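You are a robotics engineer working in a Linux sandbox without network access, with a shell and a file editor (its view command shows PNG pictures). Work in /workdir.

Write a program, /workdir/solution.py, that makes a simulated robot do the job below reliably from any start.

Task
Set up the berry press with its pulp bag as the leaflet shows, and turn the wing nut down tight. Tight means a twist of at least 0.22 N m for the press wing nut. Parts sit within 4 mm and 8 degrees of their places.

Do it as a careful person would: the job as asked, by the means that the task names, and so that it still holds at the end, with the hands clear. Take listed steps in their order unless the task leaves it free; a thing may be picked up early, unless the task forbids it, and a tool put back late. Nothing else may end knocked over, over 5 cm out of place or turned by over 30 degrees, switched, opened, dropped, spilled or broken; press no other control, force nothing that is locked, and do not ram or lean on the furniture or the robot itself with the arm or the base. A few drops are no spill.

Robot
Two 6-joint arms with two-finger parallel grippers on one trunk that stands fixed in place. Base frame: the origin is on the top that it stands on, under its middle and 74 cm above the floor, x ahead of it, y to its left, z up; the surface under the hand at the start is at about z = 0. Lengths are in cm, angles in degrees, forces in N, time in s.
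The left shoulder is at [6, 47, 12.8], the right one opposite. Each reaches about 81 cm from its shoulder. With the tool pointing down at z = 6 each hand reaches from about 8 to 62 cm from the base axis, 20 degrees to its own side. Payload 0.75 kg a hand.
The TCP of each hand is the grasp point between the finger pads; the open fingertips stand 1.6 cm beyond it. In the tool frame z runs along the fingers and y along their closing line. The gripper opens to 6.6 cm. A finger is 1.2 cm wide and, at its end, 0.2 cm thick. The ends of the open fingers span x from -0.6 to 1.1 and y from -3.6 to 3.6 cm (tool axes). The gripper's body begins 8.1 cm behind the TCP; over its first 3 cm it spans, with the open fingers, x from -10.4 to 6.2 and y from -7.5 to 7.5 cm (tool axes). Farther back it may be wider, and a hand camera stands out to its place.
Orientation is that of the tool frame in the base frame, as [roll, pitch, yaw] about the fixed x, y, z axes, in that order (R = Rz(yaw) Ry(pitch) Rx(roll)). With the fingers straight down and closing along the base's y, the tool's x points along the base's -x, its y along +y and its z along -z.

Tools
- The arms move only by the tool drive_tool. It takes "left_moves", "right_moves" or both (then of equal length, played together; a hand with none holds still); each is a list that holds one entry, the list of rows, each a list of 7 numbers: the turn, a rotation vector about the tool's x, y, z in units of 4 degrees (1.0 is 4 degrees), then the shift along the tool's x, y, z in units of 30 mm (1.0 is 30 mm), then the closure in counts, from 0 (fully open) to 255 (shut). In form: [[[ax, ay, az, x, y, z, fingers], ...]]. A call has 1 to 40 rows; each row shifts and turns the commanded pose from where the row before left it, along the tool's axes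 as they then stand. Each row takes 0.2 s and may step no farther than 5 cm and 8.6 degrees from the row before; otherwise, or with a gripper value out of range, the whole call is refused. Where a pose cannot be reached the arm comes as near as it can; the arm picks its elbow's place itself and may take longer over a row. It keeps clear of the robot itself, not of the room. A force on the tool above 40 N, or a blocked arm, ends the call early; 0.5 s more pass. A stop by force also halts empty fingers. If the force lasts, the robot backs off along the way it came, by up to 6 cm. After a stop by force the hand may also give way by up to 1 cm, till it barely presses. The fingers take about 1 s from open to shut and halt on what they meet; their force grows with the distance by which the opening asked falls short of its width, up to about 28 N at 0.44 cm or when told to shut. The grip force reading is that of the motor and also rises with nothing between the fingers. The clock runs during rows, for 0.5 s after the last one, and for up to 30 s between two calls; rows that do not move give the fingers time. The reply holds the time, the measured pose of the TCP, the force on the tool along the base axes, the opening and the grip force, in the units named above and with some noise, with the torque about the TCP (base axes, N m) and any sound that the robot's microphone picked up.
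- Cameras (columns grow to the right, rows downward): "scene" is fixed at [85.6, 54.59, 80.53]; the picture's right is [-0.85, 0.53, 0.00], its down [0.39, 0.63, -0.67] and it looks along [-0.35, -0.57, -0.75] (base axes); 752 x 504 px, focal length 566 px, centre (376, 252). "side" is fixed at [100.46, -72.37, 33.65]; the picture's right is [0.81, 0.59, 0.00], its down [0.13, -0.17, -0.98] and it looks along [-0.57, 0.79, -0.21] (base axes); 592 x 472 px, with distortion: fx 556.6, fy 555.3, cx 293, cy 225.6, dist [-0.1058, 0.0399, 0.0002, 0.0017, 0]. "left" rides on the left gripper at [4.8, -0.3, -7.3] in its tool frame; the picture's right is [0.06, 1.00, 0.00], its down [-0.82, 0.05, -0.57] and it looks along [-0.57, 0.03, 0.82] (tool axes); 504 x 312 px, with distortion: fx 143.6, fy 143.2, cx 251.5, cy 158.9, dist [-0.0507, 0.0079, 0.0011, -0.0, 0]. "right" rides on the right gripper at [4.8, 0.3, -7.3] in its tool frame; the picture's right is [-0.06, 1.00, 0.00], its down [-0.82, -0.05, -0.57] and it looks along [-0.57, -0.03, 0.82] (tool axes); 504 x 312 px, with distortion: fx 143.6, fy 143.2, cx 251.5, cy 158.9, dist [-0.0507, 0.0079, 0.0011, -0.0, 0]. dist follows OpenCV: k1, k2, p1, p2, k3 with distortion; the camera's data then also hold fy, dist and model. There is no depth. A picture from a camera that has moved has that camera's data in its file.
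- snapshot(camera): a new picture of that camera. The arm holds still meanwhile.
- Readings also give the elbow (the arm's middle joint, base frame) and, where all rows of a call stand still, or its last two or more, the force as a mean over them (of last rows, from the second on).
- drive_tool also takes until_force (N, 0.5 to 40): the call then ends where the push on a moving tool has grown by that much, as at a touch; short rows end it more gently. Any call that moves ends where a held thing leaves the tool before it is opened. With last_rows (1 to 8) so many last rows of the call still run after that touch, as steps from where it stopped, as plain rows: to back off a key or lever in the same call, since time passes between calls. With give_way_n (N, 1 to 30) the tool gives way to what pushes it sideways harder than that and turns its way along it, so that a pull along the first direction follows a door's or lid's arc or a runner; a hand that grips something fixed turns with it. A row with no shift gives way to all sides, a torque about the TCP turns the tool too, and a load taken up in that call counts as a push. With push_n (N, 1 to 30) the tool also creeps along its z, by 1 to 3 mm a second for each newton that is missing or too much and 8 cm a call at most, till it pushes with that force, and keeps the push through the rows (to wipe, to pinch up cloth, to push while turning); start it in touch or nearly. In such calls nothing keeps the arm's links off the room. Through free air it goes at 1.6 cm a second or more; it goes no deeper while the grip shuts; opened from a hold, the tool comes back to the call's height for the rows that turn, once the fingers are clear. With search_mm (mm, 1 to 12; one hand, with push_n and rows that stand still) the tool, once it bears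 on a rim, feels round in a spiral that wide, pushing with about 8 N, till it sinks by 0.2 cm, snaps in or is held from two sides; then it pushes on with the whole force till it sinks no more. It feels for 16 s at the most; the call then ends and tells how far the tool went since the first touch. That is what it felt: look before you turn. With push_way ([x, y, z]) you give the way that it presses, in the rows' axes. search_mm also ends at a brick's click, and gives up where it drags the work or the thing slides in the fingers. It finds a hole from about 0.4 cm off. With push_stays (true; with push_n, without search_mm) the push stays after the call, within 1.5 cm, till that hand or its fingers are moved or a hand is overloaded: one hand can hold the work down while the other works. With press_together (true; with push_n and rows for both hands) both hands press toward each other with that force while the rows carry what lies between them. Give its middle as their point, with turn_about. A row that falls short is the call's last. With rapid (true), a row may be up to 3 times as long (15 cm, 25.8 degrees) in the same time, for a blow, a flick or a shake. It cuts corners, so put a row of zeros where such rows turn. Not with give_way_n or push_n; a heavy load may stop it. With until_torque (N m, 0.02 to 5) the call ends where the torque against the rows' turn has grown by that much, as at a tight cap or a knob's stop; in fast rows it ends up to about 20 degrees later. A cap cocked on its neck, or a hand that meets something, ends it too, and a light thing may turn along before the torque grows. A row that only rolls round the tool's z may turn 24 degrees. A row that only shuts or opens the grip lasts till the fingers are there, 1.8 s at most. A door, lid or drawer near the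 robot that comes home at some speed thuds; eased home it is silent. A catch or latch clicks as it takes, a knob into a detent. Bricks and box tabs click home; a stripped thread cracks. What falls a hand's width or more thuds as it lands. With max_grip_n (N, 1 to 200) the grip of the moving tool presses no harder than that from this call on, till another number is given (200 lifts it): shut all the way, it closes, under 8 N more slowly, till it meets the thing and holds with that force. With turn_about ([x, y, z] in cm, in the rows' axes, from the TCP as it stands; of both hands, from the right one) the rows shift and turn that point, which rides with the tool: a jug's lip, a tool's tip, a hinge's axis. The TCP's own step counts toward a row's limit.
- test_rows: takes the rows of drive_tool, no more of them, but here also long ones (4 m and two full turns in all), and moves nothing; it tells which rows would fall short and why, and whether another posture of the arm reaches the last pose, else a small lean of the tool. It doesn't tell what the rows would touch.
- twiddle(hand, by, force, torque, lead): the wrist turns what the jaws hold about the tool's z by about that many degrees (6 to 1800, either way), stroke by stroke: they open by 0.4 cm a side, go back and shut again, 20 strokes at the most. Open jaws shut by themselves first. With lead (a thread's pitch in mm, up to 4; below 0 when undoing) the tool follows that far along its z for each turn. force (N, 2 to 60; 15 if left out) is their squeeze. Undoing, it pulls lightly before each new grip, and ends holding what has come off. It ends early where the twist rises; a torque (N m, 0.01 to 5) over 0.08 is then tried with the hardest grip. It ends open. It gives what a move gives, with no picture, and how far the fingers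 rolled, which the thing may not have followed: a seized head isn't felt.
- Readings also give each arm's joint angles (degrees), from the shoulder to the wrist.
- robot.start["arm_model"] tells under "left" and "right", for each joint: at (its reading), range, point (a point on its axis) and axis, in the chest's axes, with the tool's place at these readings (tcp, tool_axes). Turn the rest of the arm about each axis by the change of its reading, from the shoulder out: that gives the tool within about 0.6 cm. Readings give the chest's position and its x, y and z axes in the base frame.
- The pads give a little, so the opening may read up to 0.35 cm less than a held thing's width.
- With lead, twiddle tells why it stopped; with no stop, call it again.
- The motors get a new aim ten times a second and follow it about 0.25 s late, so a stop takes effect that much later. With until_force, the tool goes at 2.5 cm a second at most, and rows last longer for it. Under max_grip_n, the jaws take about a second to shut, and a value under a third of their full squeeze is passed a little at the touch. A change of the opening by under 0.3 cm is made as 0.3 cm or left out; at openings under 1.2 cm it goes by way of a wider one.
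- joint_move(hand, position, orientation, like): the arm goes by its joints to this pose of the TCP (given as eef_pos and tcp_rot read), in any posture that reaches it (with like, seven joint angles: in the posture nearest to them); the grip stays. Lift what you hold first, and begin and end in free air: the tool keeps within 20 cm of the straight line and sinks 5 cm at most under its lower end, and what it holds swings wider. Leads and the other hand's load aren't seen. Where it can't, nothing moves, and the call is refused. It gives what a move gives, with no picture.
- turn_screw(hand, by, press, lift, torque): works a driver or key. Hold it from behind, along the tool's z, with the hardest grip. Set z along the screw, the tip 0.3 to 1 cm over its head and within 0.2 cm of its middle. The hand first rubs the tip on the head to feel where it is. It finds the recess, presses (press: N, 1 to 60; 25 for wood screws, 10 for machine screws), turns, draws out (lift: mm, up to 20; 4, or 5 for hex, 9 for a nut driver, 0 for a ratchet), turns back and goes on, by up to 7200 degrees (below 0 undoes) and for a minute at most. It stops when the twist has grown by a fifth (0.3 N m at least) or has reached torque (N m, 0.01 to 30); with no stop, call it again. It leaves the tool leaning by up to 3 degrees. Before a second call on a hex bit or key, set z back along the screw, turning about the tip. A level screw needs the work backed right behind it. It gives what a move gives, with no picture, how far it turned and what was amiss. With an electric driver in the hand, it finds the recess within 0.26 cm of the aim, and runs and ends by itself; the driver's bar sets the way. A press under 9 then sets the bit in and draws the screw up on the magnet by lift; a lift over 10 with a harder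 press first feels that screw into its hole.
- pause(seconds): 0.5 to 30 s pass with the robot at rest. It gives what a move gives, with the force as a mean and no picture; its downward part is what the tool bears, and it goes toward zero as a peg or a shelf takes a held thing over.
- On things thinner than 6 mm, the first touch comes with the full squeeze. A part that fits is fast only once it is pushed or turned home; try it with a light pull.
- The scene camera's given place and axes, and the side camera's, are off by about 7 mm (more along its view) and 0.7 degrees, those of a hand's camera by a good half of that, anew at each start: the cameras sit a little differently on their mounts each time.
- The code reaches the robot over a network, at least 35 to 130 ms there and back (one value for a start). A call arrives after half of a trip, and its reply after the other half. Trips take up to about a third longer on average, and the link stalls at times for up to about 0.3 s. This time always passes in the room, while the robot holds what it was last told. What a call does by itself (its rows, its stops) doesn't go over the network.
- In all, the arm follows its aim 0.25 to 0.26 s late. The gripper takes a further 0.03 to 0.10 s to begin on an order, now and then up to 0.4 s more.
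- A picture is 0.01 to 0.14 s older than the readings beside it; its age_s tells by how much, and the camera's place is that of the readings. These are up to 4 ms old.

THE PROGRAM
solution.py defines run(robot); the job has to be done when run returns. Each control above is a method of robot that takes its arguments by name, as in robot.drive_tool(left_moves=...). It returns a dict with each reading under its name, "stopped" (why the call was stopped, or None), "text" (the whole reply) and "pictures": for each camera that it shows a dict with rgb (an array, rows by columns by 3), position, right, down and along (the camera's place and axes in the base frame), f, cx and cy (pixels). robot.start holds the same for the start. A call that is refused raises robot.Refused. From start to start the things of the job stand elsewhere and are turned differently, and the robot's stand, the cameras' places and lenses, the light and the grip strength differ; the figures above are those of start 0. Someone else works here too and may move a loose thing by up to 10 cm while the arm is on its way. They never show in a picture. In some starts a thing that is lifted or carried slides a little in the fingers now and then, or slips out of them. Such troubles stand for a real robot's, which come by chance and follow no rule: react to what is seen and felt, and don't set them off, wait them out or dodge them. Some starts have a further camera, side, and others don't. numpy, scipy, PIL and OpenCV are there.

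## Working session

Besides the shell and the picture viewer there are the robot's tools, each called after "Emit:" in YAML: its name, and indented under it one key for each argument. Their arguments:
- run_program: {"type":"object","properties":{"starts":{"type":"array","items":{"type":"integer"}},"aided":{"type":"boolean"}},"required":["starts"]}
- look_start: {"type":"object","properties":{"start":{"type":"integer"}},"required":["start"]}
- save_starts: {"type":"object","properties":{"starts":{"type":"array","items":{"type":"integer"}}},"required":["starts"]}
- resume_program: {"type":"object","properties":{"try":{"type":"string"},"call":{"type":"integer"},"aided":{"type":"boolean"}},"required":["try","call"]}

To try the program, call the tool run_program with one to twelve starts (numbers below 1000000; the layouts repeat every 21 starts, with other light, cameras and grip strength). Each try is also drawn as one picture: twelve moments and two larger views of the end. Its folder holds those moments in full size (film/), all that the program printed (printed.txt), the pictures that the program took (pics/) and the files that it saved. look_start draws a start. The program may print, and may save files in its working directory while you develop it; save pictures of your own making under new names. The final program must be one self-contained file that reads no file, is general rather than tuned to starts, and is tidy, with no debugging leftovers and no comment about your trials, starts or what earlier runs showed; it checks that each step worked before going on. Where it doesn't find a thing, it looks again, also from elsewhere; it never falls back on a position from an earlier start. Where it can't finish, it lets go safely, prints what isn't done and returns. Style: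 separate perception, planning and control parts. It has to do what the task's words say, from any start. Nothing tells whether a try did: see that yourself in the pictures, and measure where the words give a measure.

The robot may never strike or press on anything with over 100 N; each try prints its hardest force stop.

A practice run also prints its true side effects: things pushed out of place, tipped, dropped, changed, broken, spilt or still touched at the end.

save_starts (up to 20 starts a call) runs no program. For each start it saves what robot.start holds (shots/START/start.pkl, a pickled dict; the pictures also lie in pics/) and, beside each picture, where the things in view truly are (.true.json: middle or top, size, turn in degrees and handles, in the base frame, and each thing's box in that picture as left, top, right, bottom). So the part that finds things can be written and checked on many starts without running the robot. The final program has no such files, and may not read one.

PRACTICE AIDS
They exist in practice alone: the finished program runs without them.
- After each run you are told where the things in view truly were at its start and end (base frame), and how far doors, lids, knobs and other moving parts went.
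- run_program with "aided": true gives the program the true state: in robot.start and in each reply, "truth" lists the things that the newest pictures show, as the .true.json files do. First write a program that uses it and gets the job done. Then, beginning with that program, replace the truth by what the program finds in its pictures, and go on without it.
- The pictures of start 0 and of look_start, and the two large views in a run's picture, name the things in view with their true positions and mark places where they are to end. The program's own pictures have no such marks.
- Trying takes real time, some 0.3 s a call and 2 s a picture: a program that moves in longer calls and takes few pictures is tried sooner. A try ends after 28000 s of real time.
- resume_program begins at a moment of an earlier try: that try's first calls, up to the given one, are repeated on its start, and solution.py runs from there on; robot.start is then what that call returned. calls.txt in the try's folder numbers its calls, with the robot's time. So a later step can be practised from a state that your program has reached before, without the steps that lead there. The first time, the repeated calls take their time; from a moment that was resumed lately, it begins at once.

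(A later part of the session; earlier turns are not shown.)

```bash
cd /workdir && cat src/a0_geometry.py src/a1_kit.py src/b0_belief.py
```

```text
"""Assemble the berry press and tighten its wing nut.

Geometry    poses, the shapes of the kit, the arms' kinematics
Perception  one Kalman filter for arms, cameras and parts, fed by edges in the pictures
Planning    grips and routes that are in reach and keep clear of everything
Control     servoing of the soft joints, and the guarded moves built on it
Task        the leaflet's steps, each one checked and repeated where needed
"""
import itertools
from collections import Counter, namedtuple
from contextlib import suppress
from dataclasses import dataclass
from functools import lru_cache, partial, reduce

import cv2
import numpy as np
from scipy.spatial import cKDTree
from scipy.spatial.transform import Rotation

# =============================================================================
# Geometry: poses are 4 x 4 matrices, lengths are cm
# =============================================================================

UP = np.array([0.0, 0.0, 1.0])
DOWN = np.diag([-1.0, 1.0, -1.0])
SAME = np.eye(4)


def rot(axis, degrees):
    c, s = np.cos(np.radians(degrees)), np.sin(np.radians(degrees))
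    if axis == "x":
        return np.array([[1, 0, 0], [0, c, -s], [0, s, c]])
    if axis == "y":
        return np.array([[c, 0, s], [0, 1, 0], [-s, 0, c]])
    return np.array([[c, -s, 0], [s, c, 0], [0, 0, 1]])


def pose(position=(0, 0, 0), axes=SAME[:3, :3]):
    T = np.eye(4)
    T[:3, :3], T[:3, 3] = axes, position
    return T


def turn(axis, degrees):
    return pose(axes=rot(axis, degrees))


def flat_pose(x, y, z, yaw=0.0):
    return pose((x, y, z), rot("z", yaw))


def inv(T):
    return pose(-T[:3, :3].T @ T[:3, 3], T[:3, :3].T)


def apply(T, points):
    return np.asarray(points, float) @ T[:3, :3].T + T[:3, 3]


def shifted(T, shift):
    return pose(T[:3, 3] + shift, T[:3, :3])


def exp_rot(vector):
    return cv2.Rodrigues(np.asarray(vector, float))[0]


def log_rot(axes):
    return Rotation.from_matrix(axes).as_rotvec()


def moved(T, twist):
    """T shifted by twist[:3] and turned about its own origin by twist[3:] (outer axes, rad)."""
    return pose(T[:3, 3] + twist[:3], exp_rot(twist[3:]) @ T[:3, :3])


def twist_between(A, B):
    """The twist that takes pose A to pose B."""
    return np.r_[B[:3, 3] - A[:3, 3], log_rot(B[:3, :3] @ A[:3, :3].T)]


def gap_between(A, B):
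    """How far two poses are apart: (cm, degrees)."""
    cosine = (np.sum(A[:3, :3] * B[:3, :3]) - 1) / 2
    return np.linalg.norm(B[:3, 3] - A[:3, 3]), np.degrees(np.arccos(np.clip(cosine, -1, 1)))


def line_between(A, B, step, angle=4.0):
    """Poses on the straight way from A (left out) to B."""
    twist, n = twist_between(A, B), int(np.max(np.divide(gap_between(A, B), (step, angle)))) + 1
    return [moved(A, twist * k / n) for k in range(1, n + 1)]


def swung(T, centre, degrees):
    """T turned about the upright axis through a point."""
    return pose(centre, rot("z", degrees)) @ shifted(T, -np.asarray(centre))


def unit(vectors):
    vectors = np.asarray(vectors, float)
    return vectors / (np.linalg.norm(vectors, axis=-1, keepdims=True) + 1e-12)


def heading(vector):
    return np.degrees(np.arctan2(vector[1], vector[0]))


def yaw_of(T):
    return heading(T[:3, 0])


def tilt_of(T):
    return np.degrees(np.arccos(np.clip(T[2, 2], -1, 1)))


def wrap(degrees, period=360.0):
    return (degrees + period / 2) % period - period / 2


def lean_axes(towards, lean):
    """Tool axes with the fingers leaning by `lean` from straight down towards a heading."""
    return rot("z", towards) @ rot("y", -lean) @ DOWN


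def triangulate(outline):
    """Ear clipping of a simple anticlockwise polygon."""
    def bend(a, b, c):
        return (b[0] - a[0]) * (c[1] - a[1]) - (b[1] - a[1]) * (c[0] - a[0])

    def is_ear(ear):
        a, b, c = (outline[i] for i in ear)
        return bend(a, b, c) > 1e-9 and not any(
            min(bend(a, b, outline[i]), bend(b, c, outline[i]), bend(c, a, outline[i])) > -1e-9
            for i in left if i not in ear)

    left, triangles = list(range(len(outline))), []
    while len(left) > 2:
        triangles.append(next(filter(is_ear, ((left[k - 2], left[k - 1], left[k]) for k in range(len(left))))))
        left.remove(triangles[-1][1])
    return triangles


def outline_distance(outline, u, v):
    """Signed distance of flat points from a polygon."""
    corners = np.asarray(outline, float)
    su, sv = (np.roll(corners, -1, 0) - corners).T
    du, dv = u[:, None] - corners[:, 0], v[:, None] - corners[:, 1]
    along = np.clip((du * su + dv * sv) / (su * su + sv * sv), 0, 1)
    crossings = (((dv < 0) != (dv < sv)) & ((su * dv > sv * du) == (sv > 0))).sum(1)
    return np.sqrt(((du - along * su) ** 2 + (dv - along * sv) ** 2).min(1)) * (1 - 2 * (crossings % 2))


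Solid = namedtuple("Solid", "points faces stuff distance")


def prism(outline, low, high, stuff, place=SAME):
    """An anticlockwise outline in xy, raised from z = low to z = high."""
    def distance(points):
        x, y, z = apply(inv(place), points).T
        side, end = outline_distance(outline, x, y), np.maximum(low - z, z - high)
        return np.hypot(np.maximum(side, 0), np.maximum(end, 0)) + np.minimum(np.maximum(side, end), 0)

    n, caps = len(outline), triangulate(outline)
    faces = [t[::-1] for t in caps] + [tuple(i + n for i in t) for t in caps]
    for i in range(n):
        j = (i + 1) % n
        faces += [(i, j, j + n), (i, j + n, i + n)]
    return Solid(apply(place, [(x, y, z) for z in (low, high) for x, y in outline]), np.array(faces), stuff, distance)


def box(x0, x1, y0, y1, z0, z1, stuff, place=SAME):
    return prism([(x0, y0), (x1, y0), (x1, y1), (x0, y1)], z0, z1, stuff, place)


def upright_prism(outline, y0, y1, stuff):
    """An anticlockwise outline in xz, reaching from y = y0 to y = y1."""
    return prism(outline, -y1, -y0, stuff, turn("x", 90))


def turned(profile, stuff, sides=24, place=SAME):
    """A solid of revolution about z from a closed anticlockwise (radius, z) profile."""
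    def distance(points):
        x, y, z = apply(inv(place), points).T
        return outline_distance(profile, np.hypot(x, y), z)

    angles = np.arange(sides) * 2 * np.pi / sides
    grow = 1 + (np.pi / sides) ** 2 / 3
    corners = [(grow * r * np.cos(a), grow * r * np.sin(a), z) for r, z in profile for a in angles]
    faces = []
    for i, k in itertools.product(range(len(profile)), range(sides)):
        j = (i + 1) % len(profile)
        a, b, c, d = (row * sides + (col % sides if profile[row][0] else 0)
                      for row, col in ((i, k), (i, k + 1), (j, k + 1), (j, k)))
        faces += [t for t in ((a, b, c), (a, c, d)) if len(set(t)) == 3]
    return Solid(apply(place, corners), np.array(faces), stuff, distance)


def tube(inner, outer, low, high, stuff, sides=24, place=SAME):
    return turned([(inner, low), (outer, low), (outer, high), (inner, high)], stuff, sides, place)


class Mesh:
    """Solids as triangles, with the edges that a picture can show and points spread over the skin."""

    def __init__(self, *solids, smooth=False):
        self.solids = solids
        starts = np.cumsum([0] + [len(s.points) for s in solids])
        self.points = np.vstack([s.points for s in solids])
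        self.faces = np.vstack([s.faces + k for s, k in zip(solids, starts)])
        self.stuff = np.concatenate([[s.stuff] * len(s.faces) for s in solids])
        a, b, c = self.points[self.faces].transpose(1, 0, 2)
        spans = np.cross(b - a, c - a)
        self.normals = unit(spans)
        self.offsets = (self.normals * a).sum(1)
        face_of = {(t[k - 1], t[k]): i for i, t in enumerate(self.faces.tolist()) for k in range(3)}
        edges = np.array([(i, j, f, face_of[j, i]) for (i, j), f in face_of.items() if i < j and (j, i) in face_of])
        bend = (self.normals[edges[:, 2]] * self.normals[edges[:, 3]]).sum(1)
        self.edges = edges[bend < 0.9999]
        self.sharp = bend[bend < 0.9999] < (-1 if smooth else 0.78)
        self.centre = (self.points.min(0) + self.points.max(0)) / 2
        self.half = self.points.max(0) - self.centre
        self.radius = np.linalg.norm(self.points - self.centre, axis=1).max()
        area = np.cumsum(np.linalg.norm(spans, axis=1))
        self.skin_faces = np.searchsorted(area, (np.arange(300) + 0.5) / 300 * area[-1])
        shares = np.random.default_rng(0).dirichlet([1, 1, 1], 300)
        self.skin = (self.points[self.faces[self.skin_faces]] * shares[:, :, None]).sum(1)

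    def distance(self, points):
        """Signed distance of points in the mesh's axes; a lower bound for those over 2.5 cm away."""
        result = np.linalg.norm(np.maximum(np.abs(points - self.centre) - self.half, 0), axis=1)
        near = result < 2.5
        if near.any():
            result[near] = np.min([solid.distance(points[near]) for solid in self.solids], 0)
        return result


class Linkage:
    """An arm's kinematics. Joints in degrees: waist, shoulder, elbow, forearm roll, wrist, hand roll."""

    UPPER, FOREARM, HAND = np.array([6.0, 0.0, 30.0]), 30.0, 20.0
    TOOL = pose((HAND, 0, 0), rot("y", 90))
    LOW = np.array([-170, -70, 20, -168, 12, -168])
    HIGH = np.array([170, 66, 165, 168, 122, 168])

    def __init__(self, shoulder):
        self.shoulder = np.asarray(shoulder, float)

    def links(self, q):
        return [pose(self.shoulder, rot("z", q[0])), turn("y", q[1]), pose(self.UPPER, rot("y", q[2] - 90)),
                pose((self.FOREARM, 0, 0), rot("x", q[3])), turn("y", q[4]), turn("x", q[5]) @ self.TOOL]

    def forward(self, q):
        return reduce(np.matmul, self.links(q))

    def inverse(self, T):
        """Joints for a tool pose or an array of them; beyond reach the arm comes out stretched."""
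        x, y, z = np.moveaxis(T[..., :3, 3] - self.HAND * T[..., :3, 2] - self.shoulder, -1, 0)
        upper, crank = np.linalg.norm(self.UPPER), np.arctan2(self.UPPER[0], self.UPPER[2])
        cosine = (x * x + y * y + z * z - upper ** 2 - self.FOREARM ** 2) / (2 * upper * self.FOREARM)
        bend, waist = np.arccos(np.clip(cosine, -1, 1)), np.arctan2(y, x)
        rise = np.arctan2(z, np.hypot(x, y)) + np.arctan2(np.sin(bend), upper / self.FOREARM + np.cos(bend))
        cw, sw, cp, sp = np.cos(waist), np.sin(waist), np.cos(bend - rise), np.sin(bend - rise)
        forearm = np.stack([cw * cp, sw * cp, -sp, -sw, cw, 0 * cw, cw * sp, sw * sp, cp], -1)
        M = forearm.reshape(x.shape + (3, 3)) @ T[..., :3, :3] @ self.TOOL[:3, :3].T
        return np.degrees(np.stack([waist, np.pi / 2 - crank - rise, bend + crank,
                                    np.arctan2(M[..., 1, 0], -M[..., 2, 0]), np.arccos(np.clip(M[..., 0, 0], -1, 1)),
                                    np.arctan2(M[..., 0, 1], M[..., 0, 2])], -1))

    def jacobian(self, q):
        """The tool's twist for one degree at each joint."""
        return np.column_stack([twist_between(self.forward(q), self.forward(q + step)) for step in np.eye(6)])

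    def allows(self, q, margin=0.0):
        return ((q >= self.LOW + margin) & (q <= self.HIGH - margin)).all(-1)

    def strain(self, q):
        """A cost for postures: it grows towards the joints' ends and is infinite close to them."""
        room = np.minimum(q - self.LOW, self.HIGH - q)
        cost = (np.maximum(1 - room / [20, 20, 35, 80, 25, 40], 0) ** 2).sum(-1) + np.abs(q[..., 3]) / 400
        return np.where((room > [2, 3, 8, 6, 3, 6]).all(-1), cost, np.inf)


# =============================================================================
# Geometry: the shapes of the kit and of the hands
# =============================================================================

RED, PINK, WHITE, BLACK, BRASS, BROWN, PINE, STEEL, MAT, PAPER, TABLE = range(11)

BOARD_TOP = 0.9
PAN_FLOOR, PAN_RADIUS, ROD_TOP, ROD_RADIUS = 2.8, 7.88, 16.8, 0.56
THREAD_TOP, NUT_HOME, PITCH = 16.0, 14.9, 0.175
BLOCK_GAUGE = 1.8  # the fingers read less than this across a block's width and more across its height
WIDEST, PINCH = 6.6, np.array([0.2, 0.0, 1.15])


def base_mesh():
    rim = [(PAN_RADIUS, 2.35), (PAN_RADIUS, 4.0), (7.43, 4.0), (7.43, PAN_FLOOR)]
    pan = turned([(0, 2.35), *rim, (0, PAN_FLOOR)], RED, 48)
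    feet = [box(5.8, 7.4, -0.8, 0.8, 0, 2.35, RED, turn("z", yaw)) for yaw in (30, 150, 270)]
    drain = tube(0, 0.24, 0.7, PAN_FLOOR + 0.01, STEEL, 12, turn("z", -16) @ pose((6.75, 0, 0)))
    return Mesh(pan, *feet, drain, tube(0, ROD_RADIUS, PAN_FLOOR, 7.3, RED, 16),
                tube(0, ROD_RADIUS, 7.3, ROD_TOP, STEEL, 16))


def grate_mesh():
    return Mesh(turned([(0.66, 0), (5.25, 0), (5.25, 0.53), (1.2, 0.53), (1.2, 2.55), (0.66, 2.55)], WHITE, 36))


def bag_mesh():
    upper = [(4.93, 3.3), (4.7, 3.75), (4.1, 4.0), (2.1, 4.0), (1.58, 3.75), (1.42, 3.2)]
    return Mesh(turned(upper + [(r, 4 - z) for r, z in upper[::-1]], PINK, 28), smooth=True)


def drum_mesh():
    return Mesh(tube(5.42, 6.14, 0, 6.98, PINE, 40), *(tube(6.14, 6.24, z, z + 0.9, STEEL, 40) for z in (0.75, 5.35)))


def plate_mesh():
    def arc(radius, n):
        edge = np.arcsin(0.06 / radius)
        return [(radius * np.cos(t), radius * np.sin(t)) for t in np.linspace(edge, np.pi - edge, n)]

    half = [(3.69, 0.98), (3.69, 3.17), (3.12, 3.17), (3.12, 2.58), (1.07, 2.58), (1.07, 3.17)]
    batten = upright_prism(half + [(-x, z) for x, z in half[::-1]], 1.8, 3.39, PINE)
    return Mesh(prism(arc(5.2, 19) + arc(0.75, 7)[::-1], 0, 0.98, BROWN), batten)


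def block_mesh():
    return Mesh(box(-0.88, 0.88, -4.49, 4.49, 0, 1.98, BROWN))


def yoke_mesh():
    half = [(3.2, 0.6), (3.2, 0), (3.79, 0), (3.79, 1.28)]
    return Mesh(upright_prism(half + [(-x, z) for x, z in half[::-1]], -1.79, 1.79, BLACK),
                tube(0.68, 1.28, 1.28, 2.48, BLACK))


def ring_mesh():
    return Mesh(tube(0.68, 1.58, 0, 1.0, BRASS))


def nut_mesh():
    wing = [(1.1, 0.3), (2.85, 0.3), (3.27, 0.72), (3.27, 2.55), (2.65, 2.78), (1.1, 1.85)]
    return Mesh(tube(0.65, 1.28, 0, 1.98, RED), upright_prism(wing, -0.38, 0.38, RED),
                upright_prism([(-x, z) for x, z in wing[::-1]], -0.38, 0.38, RED))


def board_mesh():
    return Mesh(box(-34, 34, -26.5, 26.5, -BOARD_TOP, 0, PINE), box(-33.45, 33.45, -25.95, 25.95, -0.5, 0.01, MAT))


def leaflet_mesh():
    sheet = [(-9.6, 0), (-9.5, 0), (5.4, 26.55), (5.3, 26.55)]
    return Mesh(prism(sheet, -21.05, 21.05, PAPER, turn("z", 90) @ turn("x", 90)),
                box(-21.05, 21.05, -9.5, 9.6, 0, 0.1, PAPER))


@dataclass(eq=False)
class Kind:
    name: str
    mesh: Mesh
    period: int           # the turn about z after which it looks the same (0: it is round)
    seats: tuple = ()     # where the leaflet puts it, in the axes of the press's base
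    squeeze: float = 200  # the greatest grip force that it may get


BOARD = Kind("board", board_mesh(), 180)
LEAFLET = Kind("leaflet", leaflet_mesh(), 360)
BASE = Kind("base", base_mesh(), 0)
GRATE = Kind("grate", grate_mesh(), 0, (flat_pose(0, 0, PAN_FLOOR),))
BAG = Kind("bag", bag_mesh(), 0, (flat_pose(0, 0, 3.4),), squeeze=12)
DRUM = Kind("drum", drum_mesh(), 0, (flat_pose(0, 0, PAN_FLOOR),))
PLATE = Kind("plate", plate_mesh(), 360, (flat_pose(0, 0.06, 7.4), flat_pose(0, -0.06, 7.4, 180)))
BLOCK = Kind("block", block_mesh(), 180, (flat_pose(-2.1, 0, 10), flat_pose(2.1, 0, 10)))
YOKE = Kind("yoke", yoke_mesh(), 180, (flat_pose(0, 0, 11.4),))
RING = Kind("ring", ring_mesh(), 0, (flat_pose(0, 0, 13.9),))
NUT = Kind("nut", nut_mesh(), 180, tuple(flat_pose(0, 0, THREAD_TOP, yaw) for yaw in range(0, 180, 12)))
STEPS = (GRATE, BAG, DRUM, PLATE, BLOCK, YOKE, RING, NUT)


def misfit(kind, T, seat):
    """How far a part at T is from a seat: on the level and in height (cm), tilted and turned (degrees)."""
    off = inv(seat) @ T
    shift = apply(off, kind.mesh.centre) - kind.mesh.centre
    spin = wrap(yaw_of(off), kind.period) if kind.period else 0.0
    return np.abs([np.hypot(*shift[:2]), shift[2], tilt_of(off), spin])


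def righted(kind, T):
    """A part that is the same either way up is taken to be the right way up."""
    if kind in (BAG, DRUM, BLOCK, RING) and tilt_of(T) > 90:
        return T @ pose(2 * kind.mesh.centre * UP, rot("x", 180))
    return T


def rolled_over(T):
    """The pose of a block that lies on its next side, where it looks much the same."""
    return righted(BLOCK, T @ pose(BLOCK.mesh.centre, rot("y", 90)) @ pose(-BLOCK.mesh.centre))


FINGER_TIP = np.array([(-0.21, -0.02, 1.6), (0.81, -0.02, 1.6), (0.81, 0.01, 1.6), (-0.21, 0.01, 1.6)])
FINGER_ROOT = np.array([(-2.79, 0.69, -5.5), (1.83, 0.7, -4.3), (1.83, 3.08, -4.3), (-2.79, 3.38, -5.5)])


def finger_meshes(side):
    """A finger's wedge and its knuckle in the tool's axes, the tip's inner face at y = 0."""
    wedge = Solid(np.vstack([FINGER_TIP, FINGER_ROOT]), box(0, 1, 0, 1, 0, 1, BLACK).faces[:, ::-1], BLACK, None)
    knuckle = [tube(0, 1.1, 0.55, 2.7, BLACK, 12, pose((1.65, 0, -4.75), rot("x", -90))),
               box(-2.6, 1.9, 0.55, 3.0, -8.1, -4.3, BLACK)]
    return [Mesh(*(s._replace(points=s.points * [1, side, 1], faces=s.faces[:, ::side]) for s in solids), smooth=True)
            for solids in ([wedge], knuckle)]


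FINGERS = {side: finger_meshes(side) for side in (1, -1)}
PAD = Mesh(box(-0.6, 0.8, 0, 0.2, 0.6, 1.6, BLACK))
PALM = Mesh(box(-3.1, 3.1, -7.5, 7.5, -10.2, -8.1, BLACK), box(-10.6, -3.8, -2.3, 2.3, -14, -9.3, BLACK),
            box(-3.8, 2.3, -2.5, 2.5, -22, -10.2, BLACK))
LENS = Mesh(box(3, 6.2, -1.2, 1.2, -9.5, -7.3, BLACK))
WRISTS = {side: Mesh(box(-10.8, 1.5, -2.5, 2.5, -1.9, 1.9, BLACK), box(-9.6, -4.8, *motor, -1.9, 1.9, BLACK))
          for side, motor in (("left", (-4.7, 0)), ("right", (0, 4.7)))}
FOREARM = Mesh(box(-2, 6.3, -4.8, 4.8, -1.9, 1.9, BLACK), box(6.3, 19.2, -2, 2, -1.1, 1.1, BLACK))
UPPER_ARM = Mesh(box(-3, 3, -3.5, 3.5, -3, 33, BLACK))


# =============================================================================
# Perception: the Kalman filter
# =============================================================================

def spread(shift=0.0, angle=0.0):
    """Covariance of a twist from its standard deviations (cm and degrees, one each or one an axis)."""
    return np.diag(np.r_[np.broadcast_to(shift, 3), np.radians(np.broadcast_to(angle, 3))] ** 2)


class Unknown:
    """A pose that is being estimated. A chain is a list of these and of plain poses, to be multiplied."""

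    def __init__(self, T, slot):
        self.T, self.slot = T, slot


def pose_of(chain):
    return reduce(np.matmul, [link.T if isinstance(link, Unknown) else link for link in chain])


class Belief:
    """All unknown poses and their joint covariance."""

    def __init__(self):
        self.unknowns, self.P = [], np.zeros((0, 0))

    def add(self, T, covariance):
        unknown = Unknown(T, slice(len(self.P), len(self.P) + 6))
        self.unknowns.append(unknown)
        self.P = np.pad(self.P, (0, 6))
        self.loosen(unknown, covariance)
        return unknown

    def loosen(self, unknown, covariance, keep=1.0):
        self.P[unknown.slot] *= keep
        self.P[:, unknown.slot] *= keep
        self.P[unknown.slot, unknown.slot] += covariance

    def reset(self, unknown, T, covariance):
        unknown.T = T
        self.loosen(unknown, covariance, keep=0.0)

    def fade(self, unknown, covariance, keep):
        """Forget a part of a small correction that holds only where it was learned."""
        unknown.T = moved(SAME, keep * twist_between(SAME, unknown.T))
        self.loosen(unknown, (1 - keep ** 2) * covariance, keep)

    def saved(self):
        return [unknown.T for unknown in self.unknowns], self.P.copy()

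    def restore(self, state):
        for unknown, T in zip(self.unknowns, state[0]):
            unknown.T = T
        self.P = state[1].copy()

    def sensitivity(self, chain):
        """How the end of a chain moves (a twist about the base's origin) with each unknown."""
        A, outer = np.zeros((6, len(self.P))), SAME
        for link in chain:
            inner = outer @ pose_of([link])
            if isinstance(link, Unknown):
                x, y, z = inner[:3, 3]
                block = A[:, link.slot]
                block[:3, :3] = block[3:, 3:] = outer[:3, :3]
                block[:3, 3:] = np.array([[0, -z, y], [z, 0, -x], [-y, x, 0]]) @ outer[:3, :3]
            outer = inner
        return A

    def gain(self, A, noise):
        return np.linalg.solve(A @ self.P @ A.T + noise ** 2 * np.eye(len(A)), A @ self.P).T

    def pin(self, chain, noise):
        """Take the end of a chain to lie within some noise of its believed position, however it may be turned."""
        A = self.sensitivity(chain)
        A = A[:3] + np.cross(A[3:].T, pose_of(chain)[:3, 3]).T
        self.P -= self.gain(A, noise) @ A @ self.P

    def steer(self, chain, turn_vector):
        """Turn the end of a chain about its own axes, by the likeliest change of the unknowns."""
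        change = self.gain(self.sensitivity(chain)[3:], 0.0) @ pose_of(chain)[:3, :3] @ turn_vector
        for unknown in self.unknowns:
            unknown.T = moved(unknown.T, change[unknown.slot])
```

```bash
cd /workdir && cat src/b1_vision.py src/b2_search.py
```

```text
# =============================================================================
# Perception: pictures, colours and edges
# =============================================================================

# For each stuff, against the board's colour: the ends of its range in (log R/G, log G/B), the
# scatter about that range, and its least and greatest log brightness.
TINTS = np.array([(0.27, 0.02, 0.90, 0.06, 0.040, -9, 9),      # RED
                  (0.15, -0.05, 0.52, -0.18, 0.035, -9, 9),    # PINK
                  (-0.04, -0.03, 0.05, 0.06, 0.030, 0.15, 9),  # WHITE
                  (0.01, 0.00, 0.03, 0.01, 0.030, -9, -0.55),  # BLACK
                  (0.10, 0.27, 0.26, 0.58, 0.035, -9, 9),      # BRASS
                  (0.16, 0.14, 0.27, 0.28, 0.025, -9, -0.1),   # BROWN
                  (0.12, 0.14, 0.24, 0.29, 0.025, -9, 9),      # PINE
                  (0.03, 0.02, 0.15, 0.06, 0.040, -9, 9),      # STEEL
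                  (-0.01, -0.01, 0.00, 0.00, 0.018, -9, 0.12),  # MAT
                  (0.03, 0.04, 0.06, 0.06, 0.018, -9, 9),      # PAPER
                  (0.09, 0.14, 0.13, 0.21, 0.018, -0.4, 9)],   # TABLE
                 np.float32)
GLARE = 0.2


def likeness(tints, stuff, leniency=1.0, shade=0.0):
    """From 0 to 1: how well colours (brightness and two hues, against the board's) suit a stuff."""
    a0, b0, a1, b1, scatter, darkest, brightest = np.moveaxis(TINTS[stuff], -1, 0)
    light, a, b = tints[..., 0], tints[..., 1] - a0, tints[..., 2] - b0
    da, db = a1 - a0, b1 - b0
    along = np.clip((a * da + b * db) / (da * da + db * db), 0, 1)
    off_hue = ((a - along * da) ** 2 + (b - along * db) ** 2) / (scatter * leniency) ** 2
    off_light = np.maximum(np.maximum(darkest - shade - light, light - brightest), 0) / (0.1 * leniency ** 2)
    return np.maximum(np.exp(-0.5 * (off_hue + off_light ** 2)), ((light > GLARE) & (stuff == BRASS)) * np.float32(0.75))


class Placed:
    """Something whose pose is the product of a chain."""

    def __init__(self, chain):
        self.chain, self.T = chain, pose_of(chain)


class Body(Placed):
    """A mesh in a picture. One that isn't traced only hides what is behind it."""

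    def __init__(self, mesh, chain, traced=True, owner=None):
        super().__init__(chain)
        self.mesh, self.traced, self.owner = mesh, traced, owner


def camera_pose(picture):
    """The camera's given place; its axes are right, down and along."""
    u, _, vt = np.linalg.svd(np.column_stack([picture[axis] for axis in ("right", "down", "along")]))
    return pose(picture["position"], u @ vt)


class View(Placed):
    """One picture with its lens."""

    def __init__(self, picture, chain):
        super().__init__(chain)
        self.rgb = np.asarray(picture["rgb"], np.float32)
        self.focal = np.array([picture["f"], picture.get("fy", picture["f"])])
        self.middle = np.array([picture["cx"], picture["cy"]]) - (0 if "dist" in picture else 0.5)
        self.dist = np.array(picture.get("dist", np.zeros(5)), float)
        self.size = np.array(self.rgb.shape[1::-1])
        r, g, b = cv2.split(np.sqrt(self.rgb + 8))
        self.channels = cv2.merge([(r + 2 * g + b) / 4, 1.2 * (r - g), 0.9 * ((r + g) / 2 - b)])
        r, g, b = cv2.split(np.log(cv2.GaussianBlur(self.rgb, (0, 0), 0.6) + 6))
        self.tints = cv2.merge([(r + g + b) / 3, r - g, g - b])

    def pixels(self, points):
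        """Pixels of base frame points; those behind the camera land far outside the picture."""
        local = (points - self.T[:3, 3]) @ self.T[:3, :3]
        depth = np.maximum(local[..., 2], 1e-2)
        x, y = np.clip(local[..., 0] / depth, -6, 6), np.clip(local[..., 1] / depth, -6, 6)
        x = np.where(local[..., 2] > 0.5, x, 6)
        k1, k2, p1, p2, k3 = self.dist
        r2 = x * x + y * y
        gain = 1 + r2 * (k1 + r2 * (k2 + r2 * k3))
        bent = np.stack([x * gain + 2 * p1 * x * y + p2 * (r2 + 2 * x * x),
                         y * gain + p1 * (r2 + 2 * y * y) + 2 * p2 * x * y], -1)
        return bent * self.focal + self.middle

    def inside(self, pixels, margin=3):
        return ((pixels >= margin) & (pixels <= self.size - 1 - margin)).all(-1)

    def commonest_tint(self, points):
        """The well lit colour that most of these points have, or None if too few show it."""
        pixels = self.pixels(points)
        tints = look_up(self.tints, pixels[None])[0][self.inside(pixels)]
        tints = tints[(np.abs(tints[:, 1:]) < 0.12).all(1) & (tints[:, 0] < np.log(252))]
        if len(tints) < 25:
            return None
        alike = np.linalg.norm(tints[:, None, 1:] - tints[None, :, 1:], axis=2) < 0.015
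        tints = tints[alike[alike.sum(1).argmax()]]
        return np.r_[np.percentile(tints[:, 0], 75), np.median(tints[:, 1:], 0)].astype(np.float32)


def look_up(image, pixels):
    """Bilinear samples of an image at an (n, m, 2) array of pixels."""
    return cv2.remap(image, pixels.astype(np.float32), None, cv2.INTER_LINEAR, borderMode=cv2.BORDER_REPLICATE)


def hidden(eye, points, bodies, slack=0.12):
    """Which points lie behind a body, seen from eye."""
    result = np.zeros(len(points), bool)
    rays = points - eye
    lengths = np.linalg.norm(rays, axis=1)
    ends = rays * (1 - slack / lengths[:, None])
    for body in bodies:
        mesh, axes = body.mesh, body.T[:3, :3]
        middle = apply(body.T, mesh.centre) - eye
        nearest = np.clip(rays @ middle / lengths ** 2, 0, 1)[:, None] * rays - middle
        near = np.flatnonzero(((nearest ** 2).sum(1) < mesh.radius ** 2) & ~result)
        if len(near):
            local_eye = (eye - body.T[:3, 3]) @ axes
            facing = mesh.normals @ local_eye - mesh.offsets > 1e-3
            corners = mesh.points[mesh.faces[facing]] - local_eye
            solver = np.linalg.inv(corners.transpose(0, 2, 1)).astype(np.float32)
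            local = (ends[near] @ axes).astype(np.float32)
            a, b, c = (local @ solver[:, k].T for k in range(3))
            result[near] = ((np.minimum(np.minimum(a, b), c) > 0) & (a + b + c > 1)).any(1)
    return result


class Outline:
    """Points on the edges of one body that one view shows, and what the picture has there."""

    def __init__(self, view, body, bodies, spacing=2.0, most=320):
        self.view, self.body = view, body
        mesh, eye = body.mesh, view.T[:3, 3]
        facing = mesh.normals @ apply(inv(body.T), eye) > mesh.offsets
        one, other = facing[mesh.edges[:, 2]], facing[mesh.edges[:, 3]]
        drawn = (one != other) | (mesh.sharp & one)
        edges = np.where(one[:, None], mesh.edges, mesh.edges[:, [1, 0, 3, 2]])[drawn]
        starts, ends = mesh.points[edges[:, 0]], mesh.points[edges[:, 1]]
        a, b = (unit(apply(body.T, p) - eye) for p in (starts, ends))
        total = np.r_[0, np.cumsum(np.linalg.norm(a - b, axis=1) * view.focal[0])]
        step = max(spacing, total[-1] / most)
        marks = np.arange(step / 2, total[-1], step)
        k = np.searchsorted(total, marks) - 1
        local = starts[k] + ((marks - total[k]) / np.diff(total)[k])[:, None] * (ends - starts)[k]
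        points = apply(body.T, local)
        pixels = view.pixels(points)
        tangents = unit(view.pixels(points + 0.02 * unit(ends - starts)[k] @ body.T[:3, :3].T) - pixels)
        keep = view.inside(pixels)
        keep[keep] = ~hidden(eye, points[keep], bodies)
        self.local, self.pixels, self.tangents = local[keep], pixels[keep], tangents[keep]
        self.rim, self.stuff = (one != other)[drawn][k[keep]], mesh.stuff[edges[k[keep], 2]]
        self.outward = self.tangents[:, ::-1] * [-1, 1]
        self.offsets = self.strengths = self.slopes = None

    def scan(self, reach):
        """Look across each edge point for steps in the picture that have the right colour inside."""
        points = apply(self.body.T, self.local)
        self.pixels = self.view.pixels(points)
        nudged = self.view.pixels(points[:, None] + 0.01 * np.eye(3)) - self.pixels[:, None]
        self.slopes = (nudged * self.outward[:, None]).sum(2) / 0.01
        offsets = np.arange(-reach - 1, reach + 1.01, 0.5)
        line = self.pixels[:, None] + offsets[:, None] * self.outward[:, None]
        colours = sum(look_up(self.view.channels, line + side * self.tangents[:, None]) for side in (-1, 0, 1)) / 3
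        slope = np.linalg.norm(colours[:, 2:] - colours[:, :-2], axis=2)
        before, peak, after = slope[:, :-2], slope[:, 1:-1], slope[:, 2:]
        is_step = (peak >= before) & (peak > after)
        inner = look_up(self.view.tints, line[:, 2:-2] - 1.6 * self.outward[:, None])
        suits = 0.1 + 0.9 * likeness(inner, self.stuff[:, None], 2.2, shade=1.2)
        self.offsets = offsets[2:-2] + 0.25 * (before - after) / np.minimum(before - 2 * peak + after, -1e-6) * is_step
        self.strengths = is_step * suits * peak ** 2 / (peak ** 2 + 0.4 ** 2)

    def votes(self, blur):
        """The edge points, how far outside each one the steps lie (pixels), and how much each step counts."""
        points = apply(self.body.T, self.local)
        gaps = self.offsets - ((self.view.pixels(points) - self.pixels) * self.outward).sum(1)[:, None]
        return points, gaps, self.strengths * np.exp(-0.5 * (gaps / blur) ** 2)

    def equations(self, blur):
        """Normal equations for the body's twist against the view; errors common to all points are allowed for."""
        points, gaps, votes = self.votes(blur)
        total = votes.sum(1)
        gaps, weights = (votes * gaps).sum(1) / (total + 1e-9), total / (total + 0.25)
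        J = np.column_stack([self.slopes, np.cross(points, self.slopes), self.rim, self.outward, gaps])
        M = J.T @ (J * weights[:, None]) / (0.8 + 0.5 * blur ** 2)
        common = M[6:9, 6:9] + np.diag(1 / np.square([0.3, 0.15, 0.15]))
        M -= M[:, 6:9] @ np.linalg.solve(common, M[6:9])
        return M[:6, :6], M[:6, 9]

    def support(self):
        """For each point, from 0 to 1: whether the picture has an edge right there."""
        return self.votes(1.0)[2].max(1)


def refresh(placed):
    for item in placed:
        item.T = pose_of(item.chain)


def trace(views, bodies):
    outlines = [Outline(view, body, bodies) for view in views for body in bodies if body.traced]
    return [outline for outline in outlines if len(outline.local) > 4]


def fit(belief, views, bodies, blurs):
    """An iterated Kalman update that draws the bodies' edges onto those in the views, coarse to fine."""
    before, change, outlines = belief.saved()[0], np.zeros(len(belief.P)), []
    refresh(views + bodies)
    for level, blur in enumerate(blurs):
        if level % 2 == 0:
            outlines = trace(views, bodies)
        if not outlines:
            return outlines
        reach = {id(item): belief.sensitivity(item.chain) for o in outlines for item in (o.body, o.view)}
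        A = np.vstack([reach[id(o.body)] - reach[id(o.view)] for o in outlines])
        PA = belief.P @ A.T
        APA, H, g = A @ PA, np.zeros((len(A), len(A))), np.zeros(len(A))
        for outline in outlines:
            outline.scan(np.ceil(2.5 * blur))
        for _ in range(3):
            for k, outline in enumerate(outlines):
                rows = slice(6 * k, 6 * k + 6)
                H[rows, rows], g[rows] = outline.equations(blur)
            gain = PA @ np.linalg.inv(np.eye(len(A)) + H @ APA)
            change += 1.3 * (gain @ (g + H @ (A @ change)) - change)
            for unknown, T in zip(belief.unknowns, before):
                unknown.T = moved(T, change[unknown.slot])
            refresh(views + bodies)
    P = belief.P - gain @ H @ PA.T
    belief.P = (P + P.T) / 2
    return outlines


# =============================================================================
# Perception: first guesses for things that may be anywhere
# =============================================================================

CELL = 0.5
TABLE_GRID = np.stack(np.meshgrid(np.arange(-10, 95, CELL), np.arange(-65, 65, CELL), [0.0], indexing="ij"), -1)[:, :, 0]


def from_above(view, image, height):
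    """An image of the view, laid out on the table's grid at some height."""
    pixels = view.pixels(TABLE_GRID + height * UP)
    return look_up(image, pixels) * view.inside(pixels).astype(np.float32)


def unexplained(view, bodies):
    """An image that is 0 where these bodies are and 1 elsewhere."""
    mask = np.ones(view.rgb.shape[:2], np.uint8)
    for body in bodies:
        points = apply(body.T, body.mesh.points)
        ahead = (points - view.T[:3, 3]) @ view.T[:3, 2] > 0.5
        pixels = np.clip(view.pixels(points), -9999, 9999).round().astype(np.int32)
        for face in body.mesh.faces[ahead[body.mesh.faces].all(1)]:
            cv2.fillConvexPoly(mask, pixels[face], 0)
    return mask.astype(np.float32)


def guess_mount(outlines):
    """How far a hand's camera is shifted in its own axes: the fingers' outlines are darker inside than outside."""
    shifts, score = np.mgrid[-1.2:1.21:0.1, -1.3:1.31:0.1, -3:3.01:0.15].reshape(3, -1).T, 0.0
    for outline in outlines:
        view, light = outline.view, outline.view.tints[..., 0]
        pixels = view.pixels(apply(outline.body.T, outline.local) - (shifts @ view.T[:3, :3].T)[:, None])
        contrast = look_up(light, pixels + 2 * outline.outward) - look_up(light, pixels - 2 * outline.outward)
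        score += np.tanh(3 * contrast).mean(1)
    return shifts[score.argmax()]


def guess_board(view):
    """The board's pose: a rectangle with its own colour inside the edge and wood outside."""
    mat, wood = (from_above(view, likeness(view.tints, stuff, 1.3), BOARD_TOP) for stuff in (MAT, PINE))
    offsets = np.stack(np.meshgrid(*[np.arange(-46, 46.1, CELL)] * 2, indexing="ij"), -1)
    guesses = []
    for yaw in range(0, 180, 2):
        beyond = (np.abs(offsets @ rot("z", yaw)[:2, :2]) - BOARD.mesh.half[:2] + 0.5).max(-1)
        kernel = (-np.sign(beyond) * (np.abs(beyond) < 2)).astype(np.float32)
        score = cv2.filter2D(mat - wood, -1, kernel, borderType=cv2.BORDER_CONSTANT)
        guesses.append((score.max(), *TABLE_GRID.reshape(-1, 3)[score.argmax(), :2], BOARD_TOP, yaw))
    return flat_pose(*max(guesses)[1:])


def guess_leaflet(view, board):
    """The pose of the leaflet, which faces away from the robot: paper inside its face's edges and none outside."""
    paper = cv2.GaussianBlur(likeness(view.tints, PAPER) * np.exp(np.minimum(view.tints[..., 0], 0))
                             - likeness(view.tints, MAT), (0, 0), 2)
    corners = LEAFLET.mesh.points[[0, 4, 7, 3]]
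    sides = np.roll(corners, -1, 0) - corners
    edge = (corners + np.linspace(0.04, 0.96, 10)[:, None, None] * sides).reshape(-1, 3)
    inwards = np.tile(unit(np.roll(sides, -1, 0)), (10, 1))
    spots = apply(board, [(x, y, 0) for x in range(-16, 17) for y in range(-5, 32)])
    guesses = []
    for yaw in yaw_of(board) + np.arange(-30, 31, 3):
        inner, outer = (view.pixels(spots[:, None] + (edge + way * inwards) @ rot("z", yaw).T) for way in (1.3, -1.3))
        score = ((look_up(paper, inner) - look_up(paper, outer)) * view.inside(outer)).sum(1)
        guesses.append((score.max(), *spots[score.argmax()], yaw))
    return flat_pose(*max(guesses)[1:])


def past_edge(board, points):
    """How far points lie outside the board (negative on it), and the way out."""
    local = apply(inv(board), points)[..., :2]
    beyond = np.abs(local) - BOARD.mesh.half[:2]
    return beyond.max(-1), (np.sign(local) * (beyond == beyond.max(-1, keepdims=True))) @ board[:3, :2].T


def guess_table(view, board):
    """The cells of the grid that are on the table top and not far from the board."""
    beyond = past_edge(board, TABLE_GRID)[0]
    top = (cv2.blur(from_above(view, likeness(view.tints, TABLE, 2), 0), (3, 3)) > 0.5) | (beyond < 1)
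    labels = cv2.connectedComponents(cv2.morphologyEx(top.astype(np.uint8), cv2.MORPH_OPEN, np.ones((5, 5))))[1]
    hull = cv2.convexHull(np.argwhere(labels.T == labels.flat[beyond.argmin()]).astype(np.int32))
    beside = apply(inv(board), TABLE_GRID)[..., 1] > -BOARD.mesh.half[1]
    return ((cv2.fillConvexPoly(np.zeros(top.shape, np.uint8), hull, 1) > 0) | beside) & (beyond < 22)


def at_rest(mesh, T, board):
    """The pose in which a thing comes to lie: on the board, on the table or tipped over the board's edge."""
    centre = apply(T, mesh.centre)
    beyond, way_out = past_edge(board, centre)
    if mesh is BASE.mesh:
        return shifted(T, (BOARD_TOP * (beyond < 0) - T[2, 3]) * UP)
    poses = []
    for tip in range(0, 31, 2) if 0 < beyond < mesh.radius else [0]:
        tipped = pose(centre, exp_rot(np.radians(tip) * np.cross(UP, way_out))) @ shifted(T, -centre)
        points = apply(tipped, np.vstack([mesh.points, mesh.skin]))
        poses.append(shifted(tipped, (BOARD_TOP * (past_edge(board, points)[0] < 0) - points[:, 2]).max() * UP))
    return min(poses, key=lambda T: apply(T, mesh.centre)[2])


def peaks(score, apart, count):
    """The table cells with the highest scores, some way apart."""
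    score, found = score.copy(), []
    while len(found) < count and score.max() > 0.03:
        found.append(TABLE_GRID.reshape(-1, 3)[score.argmax()])
        score[np.linalg.norm(TABLE_GRID - found[-1], axis=-1) < apart] = 0
    return found


def template(view, mesh, T):
    """Pixels on a mesh with their shares of it, and pixels just outside it."""
    points = apply(T, mesh.skin)
    shares = (unit(view.T[:3, 3] - points) * (mesh.normals[mesh.skin_faces] @ T[:3, :3].T)).sum(1)
    hull = cv2.convexHull(view.pixels(apply(T, mesh.points)).astype(np.float32))[:, 0]
    sides = np.roll(hull, -1, 0) - hull
    total = np.r_[0, np.cumsum(np.linalg.norm(sides, axis=1))]
    marks = (np.arange(48) + 0.5) / 48 * total[-1]
    k = np.searchsorted(total, marks) - 1
    around = hull[k] + (marks - total[k])[:, None] * unit(sides[k])
    return view.pixels(points[shares > 0]), shares[shares > 0], around + unit(sides[k])[:, ::-1] * [2.5, -2.5]


def distinct(kind, poses):
    """The poses of a part, without those in which it looks much as in an earlier one."""
    chosen = []
    for T in poses:
        if all((misfit(kind, T, earlier) > (1.2, 1.2, 20, 20)).any() for earlier in chosen):
            chosen.append(T)
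    return chosen


def colour_of(view, mesh):
    """An image of how well each pixel suits a mesh."""
    colour = np.max([likeness(view.tints, stuff) for stuff in set(mesh.stuff) - {STEEL}], 0)
    return colour * (1 - 0.8 * likeness(view.tints, TABLE))


def guess_upright(view, free, kind, board, table, count=5):
    """The likeliest poses of an upright part by colour: its own inside its outline, and not around it."""
    mesh = kind.mesh
    layers = cv2.merge([colour_of(view, mesh) * free, free])
    height = BOARD_TOP + np.median(mesh.skin[:, 2])
    plan, size = from_above(view, layers[..., 0], height) * table, np.sort(mesh.half)[:2].mean() / CELL
    plan = cv2.GaussianBlur(plan, (0, 0), 0.7 * size) - 0.7 * cv2.GaussianBlur(plan, (0, 0), 2 * size)
    steps = np.linspace(-1, 1, 13) * (0.5 + 0.45 * mesh.radius)
    shifts = np.array([(x, y, 0) for x in steps for y in steps])

    def best_near(spot, axes):
        T = at_rest(mesh, pose(spot - axes @ mesh.centre, axes), board)
        inside, shares, around = template(view, mesh, T)
        middle = apply(T, mesh.centre)
        slide = (view.pixels(middle + shifts) - view.pixels(middle))[:, None]
        on, off = shares @ look_up(layers, inside + slide) / shares.sum(), look_up(layers, around + slide).mean(1)
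        score = on[:, 0] / (0.4 + 0.6 * on[:, 1]) - 0.7 * off[:, 0]
        return score.max(), shifted(T, shifts[score.argmax()])

    guesses = []
    for spot in peaks(plan, 0.6 * mesh.radius, 2 * count):
        tries = [best_near(spot, rot("z", yaw + yaw_of(board))) for yaw in range(0, kind.period or 1, 12)]
        scores = np.array([score for score, _ in tries])
        guesses += itertools.compress(tries, (scores >= np.roll(scores, 1)) & (scores >= np.roll(scores, -1)))
    return distinct(kind, [T for score, T in sorted(guesses, key=lambda guess: -guess[0]) if score > 0.1])[:count]


def changed(view, earlier_views):
    """An image that is 1 where a view differs from an earlier one from the same place, if there is one."""
    for earlier in earlier_views:
        if np.less(gap_between(view.T, earlier.T), (1.5, 1.5)).all():
            light = [np.ascontiguousarray(v.tints[..., 0]) for v in (earlier, view)]
            slide = np.column_stack([np.eye(2), cv2.phaseCorrelate(*light)[0]])
            before, near = cv2.warpAffine(earlier.tints, slide, light[0].shape[::-1]), np.ones((3, 3))
            excess = np.maximum(view.tints - cv2.dilate(before, near), cv2.erode(before, near) - view.tints)
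            differs = (excess > (0.15, 0.05, 0.05)).any(2).astype(np.float32)
            return np.clip(3 * cv2.GaussianBlur(differs, (0, 0), 1.5) - 0.3, 0, 1)
    return np.float32(0)


def guess_fallen(views, frees, kind, spots, count=20):
    """The likeliest poses of a part over some spots, on anything and in any way: random ones, bettered by trial."""
    mesh, random = kind.mesh, np.random.default_rng(0)
    skin, normals = mesh.skin[::3] - mesh.centre, mesh.normals[mesh.skin_faces[::3]]
    layers = [cv2.GaussianBlur((colour_of(view, mesh) - 0.2) * free - 0.1, (0, 0), 1) for view, free in zip(views, frees)]

    def score(centres, turns):
        axes, total = Rotation.from_quat(turns).as_matrix(), 0.0
        points = centres[:, None] + skin @ axes.transpose(0, 2, 1)
        for view, layer in zip(views, layers):
            facing = np.maximum((unit(view.T[:3, 3] - centres)[:, None] @ axes)[:, 0] @ normals.T, 0)
            pixels = view.pixels(points)
            total += (look_up(layer, pixels) * view.inside(pixels) * facing).mean(1)
        return total + np.minimum(points[..., 2], 0).mean(1)

    def climb(centres, turns, sizes):
        """Centres and turns after random steps of these sizes, each kept where it scores higher; the best first."""
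        centres, turns, scores = centres.copy(), turns.copy(), score(centres, turns)
        for size in sizes:
            tried = random.normal(centres, size), unit(random.normal(turns, 0.25 * size))
            gains = score(*tried) - scores
            centres[gains > 0], turns[gains > 0] = tried[0][gains > 0], tried[1][gains > 0]
            scores += np.maximum(gains, 0)
        return centres[np.argsort(-scores)], turns[np.argsort(-scores)]

    n = 30000
    centres = random.choice(spots, n) + np.outer(1 + ROD_TOP * random.random(n) ** 2, UP)
    turns = unit(random.normal(0, [(1, 1, 1, 1), (0.2, 0.2, 1, 1)], (n // 2, 2, 4)).reshape(n, 4))
    centres = centres[np.argsort(-score(centres, turns))]
    centres, _ = climb(centres[:400], turns[:400], np.full(12, 0.8))
    centres, turns = climb(np.repeat(centres[:40], 10, 0), turns[:400], np.geomspace(0.6, 0.1, 60))
    axes = Rotation.from_quat(turns).as_matrix()
    return distinct(kind, [righted(kind, pose(*guess) @ pose(-mesh.centre)) for guess in zip(centres, axes)])[:count]
```

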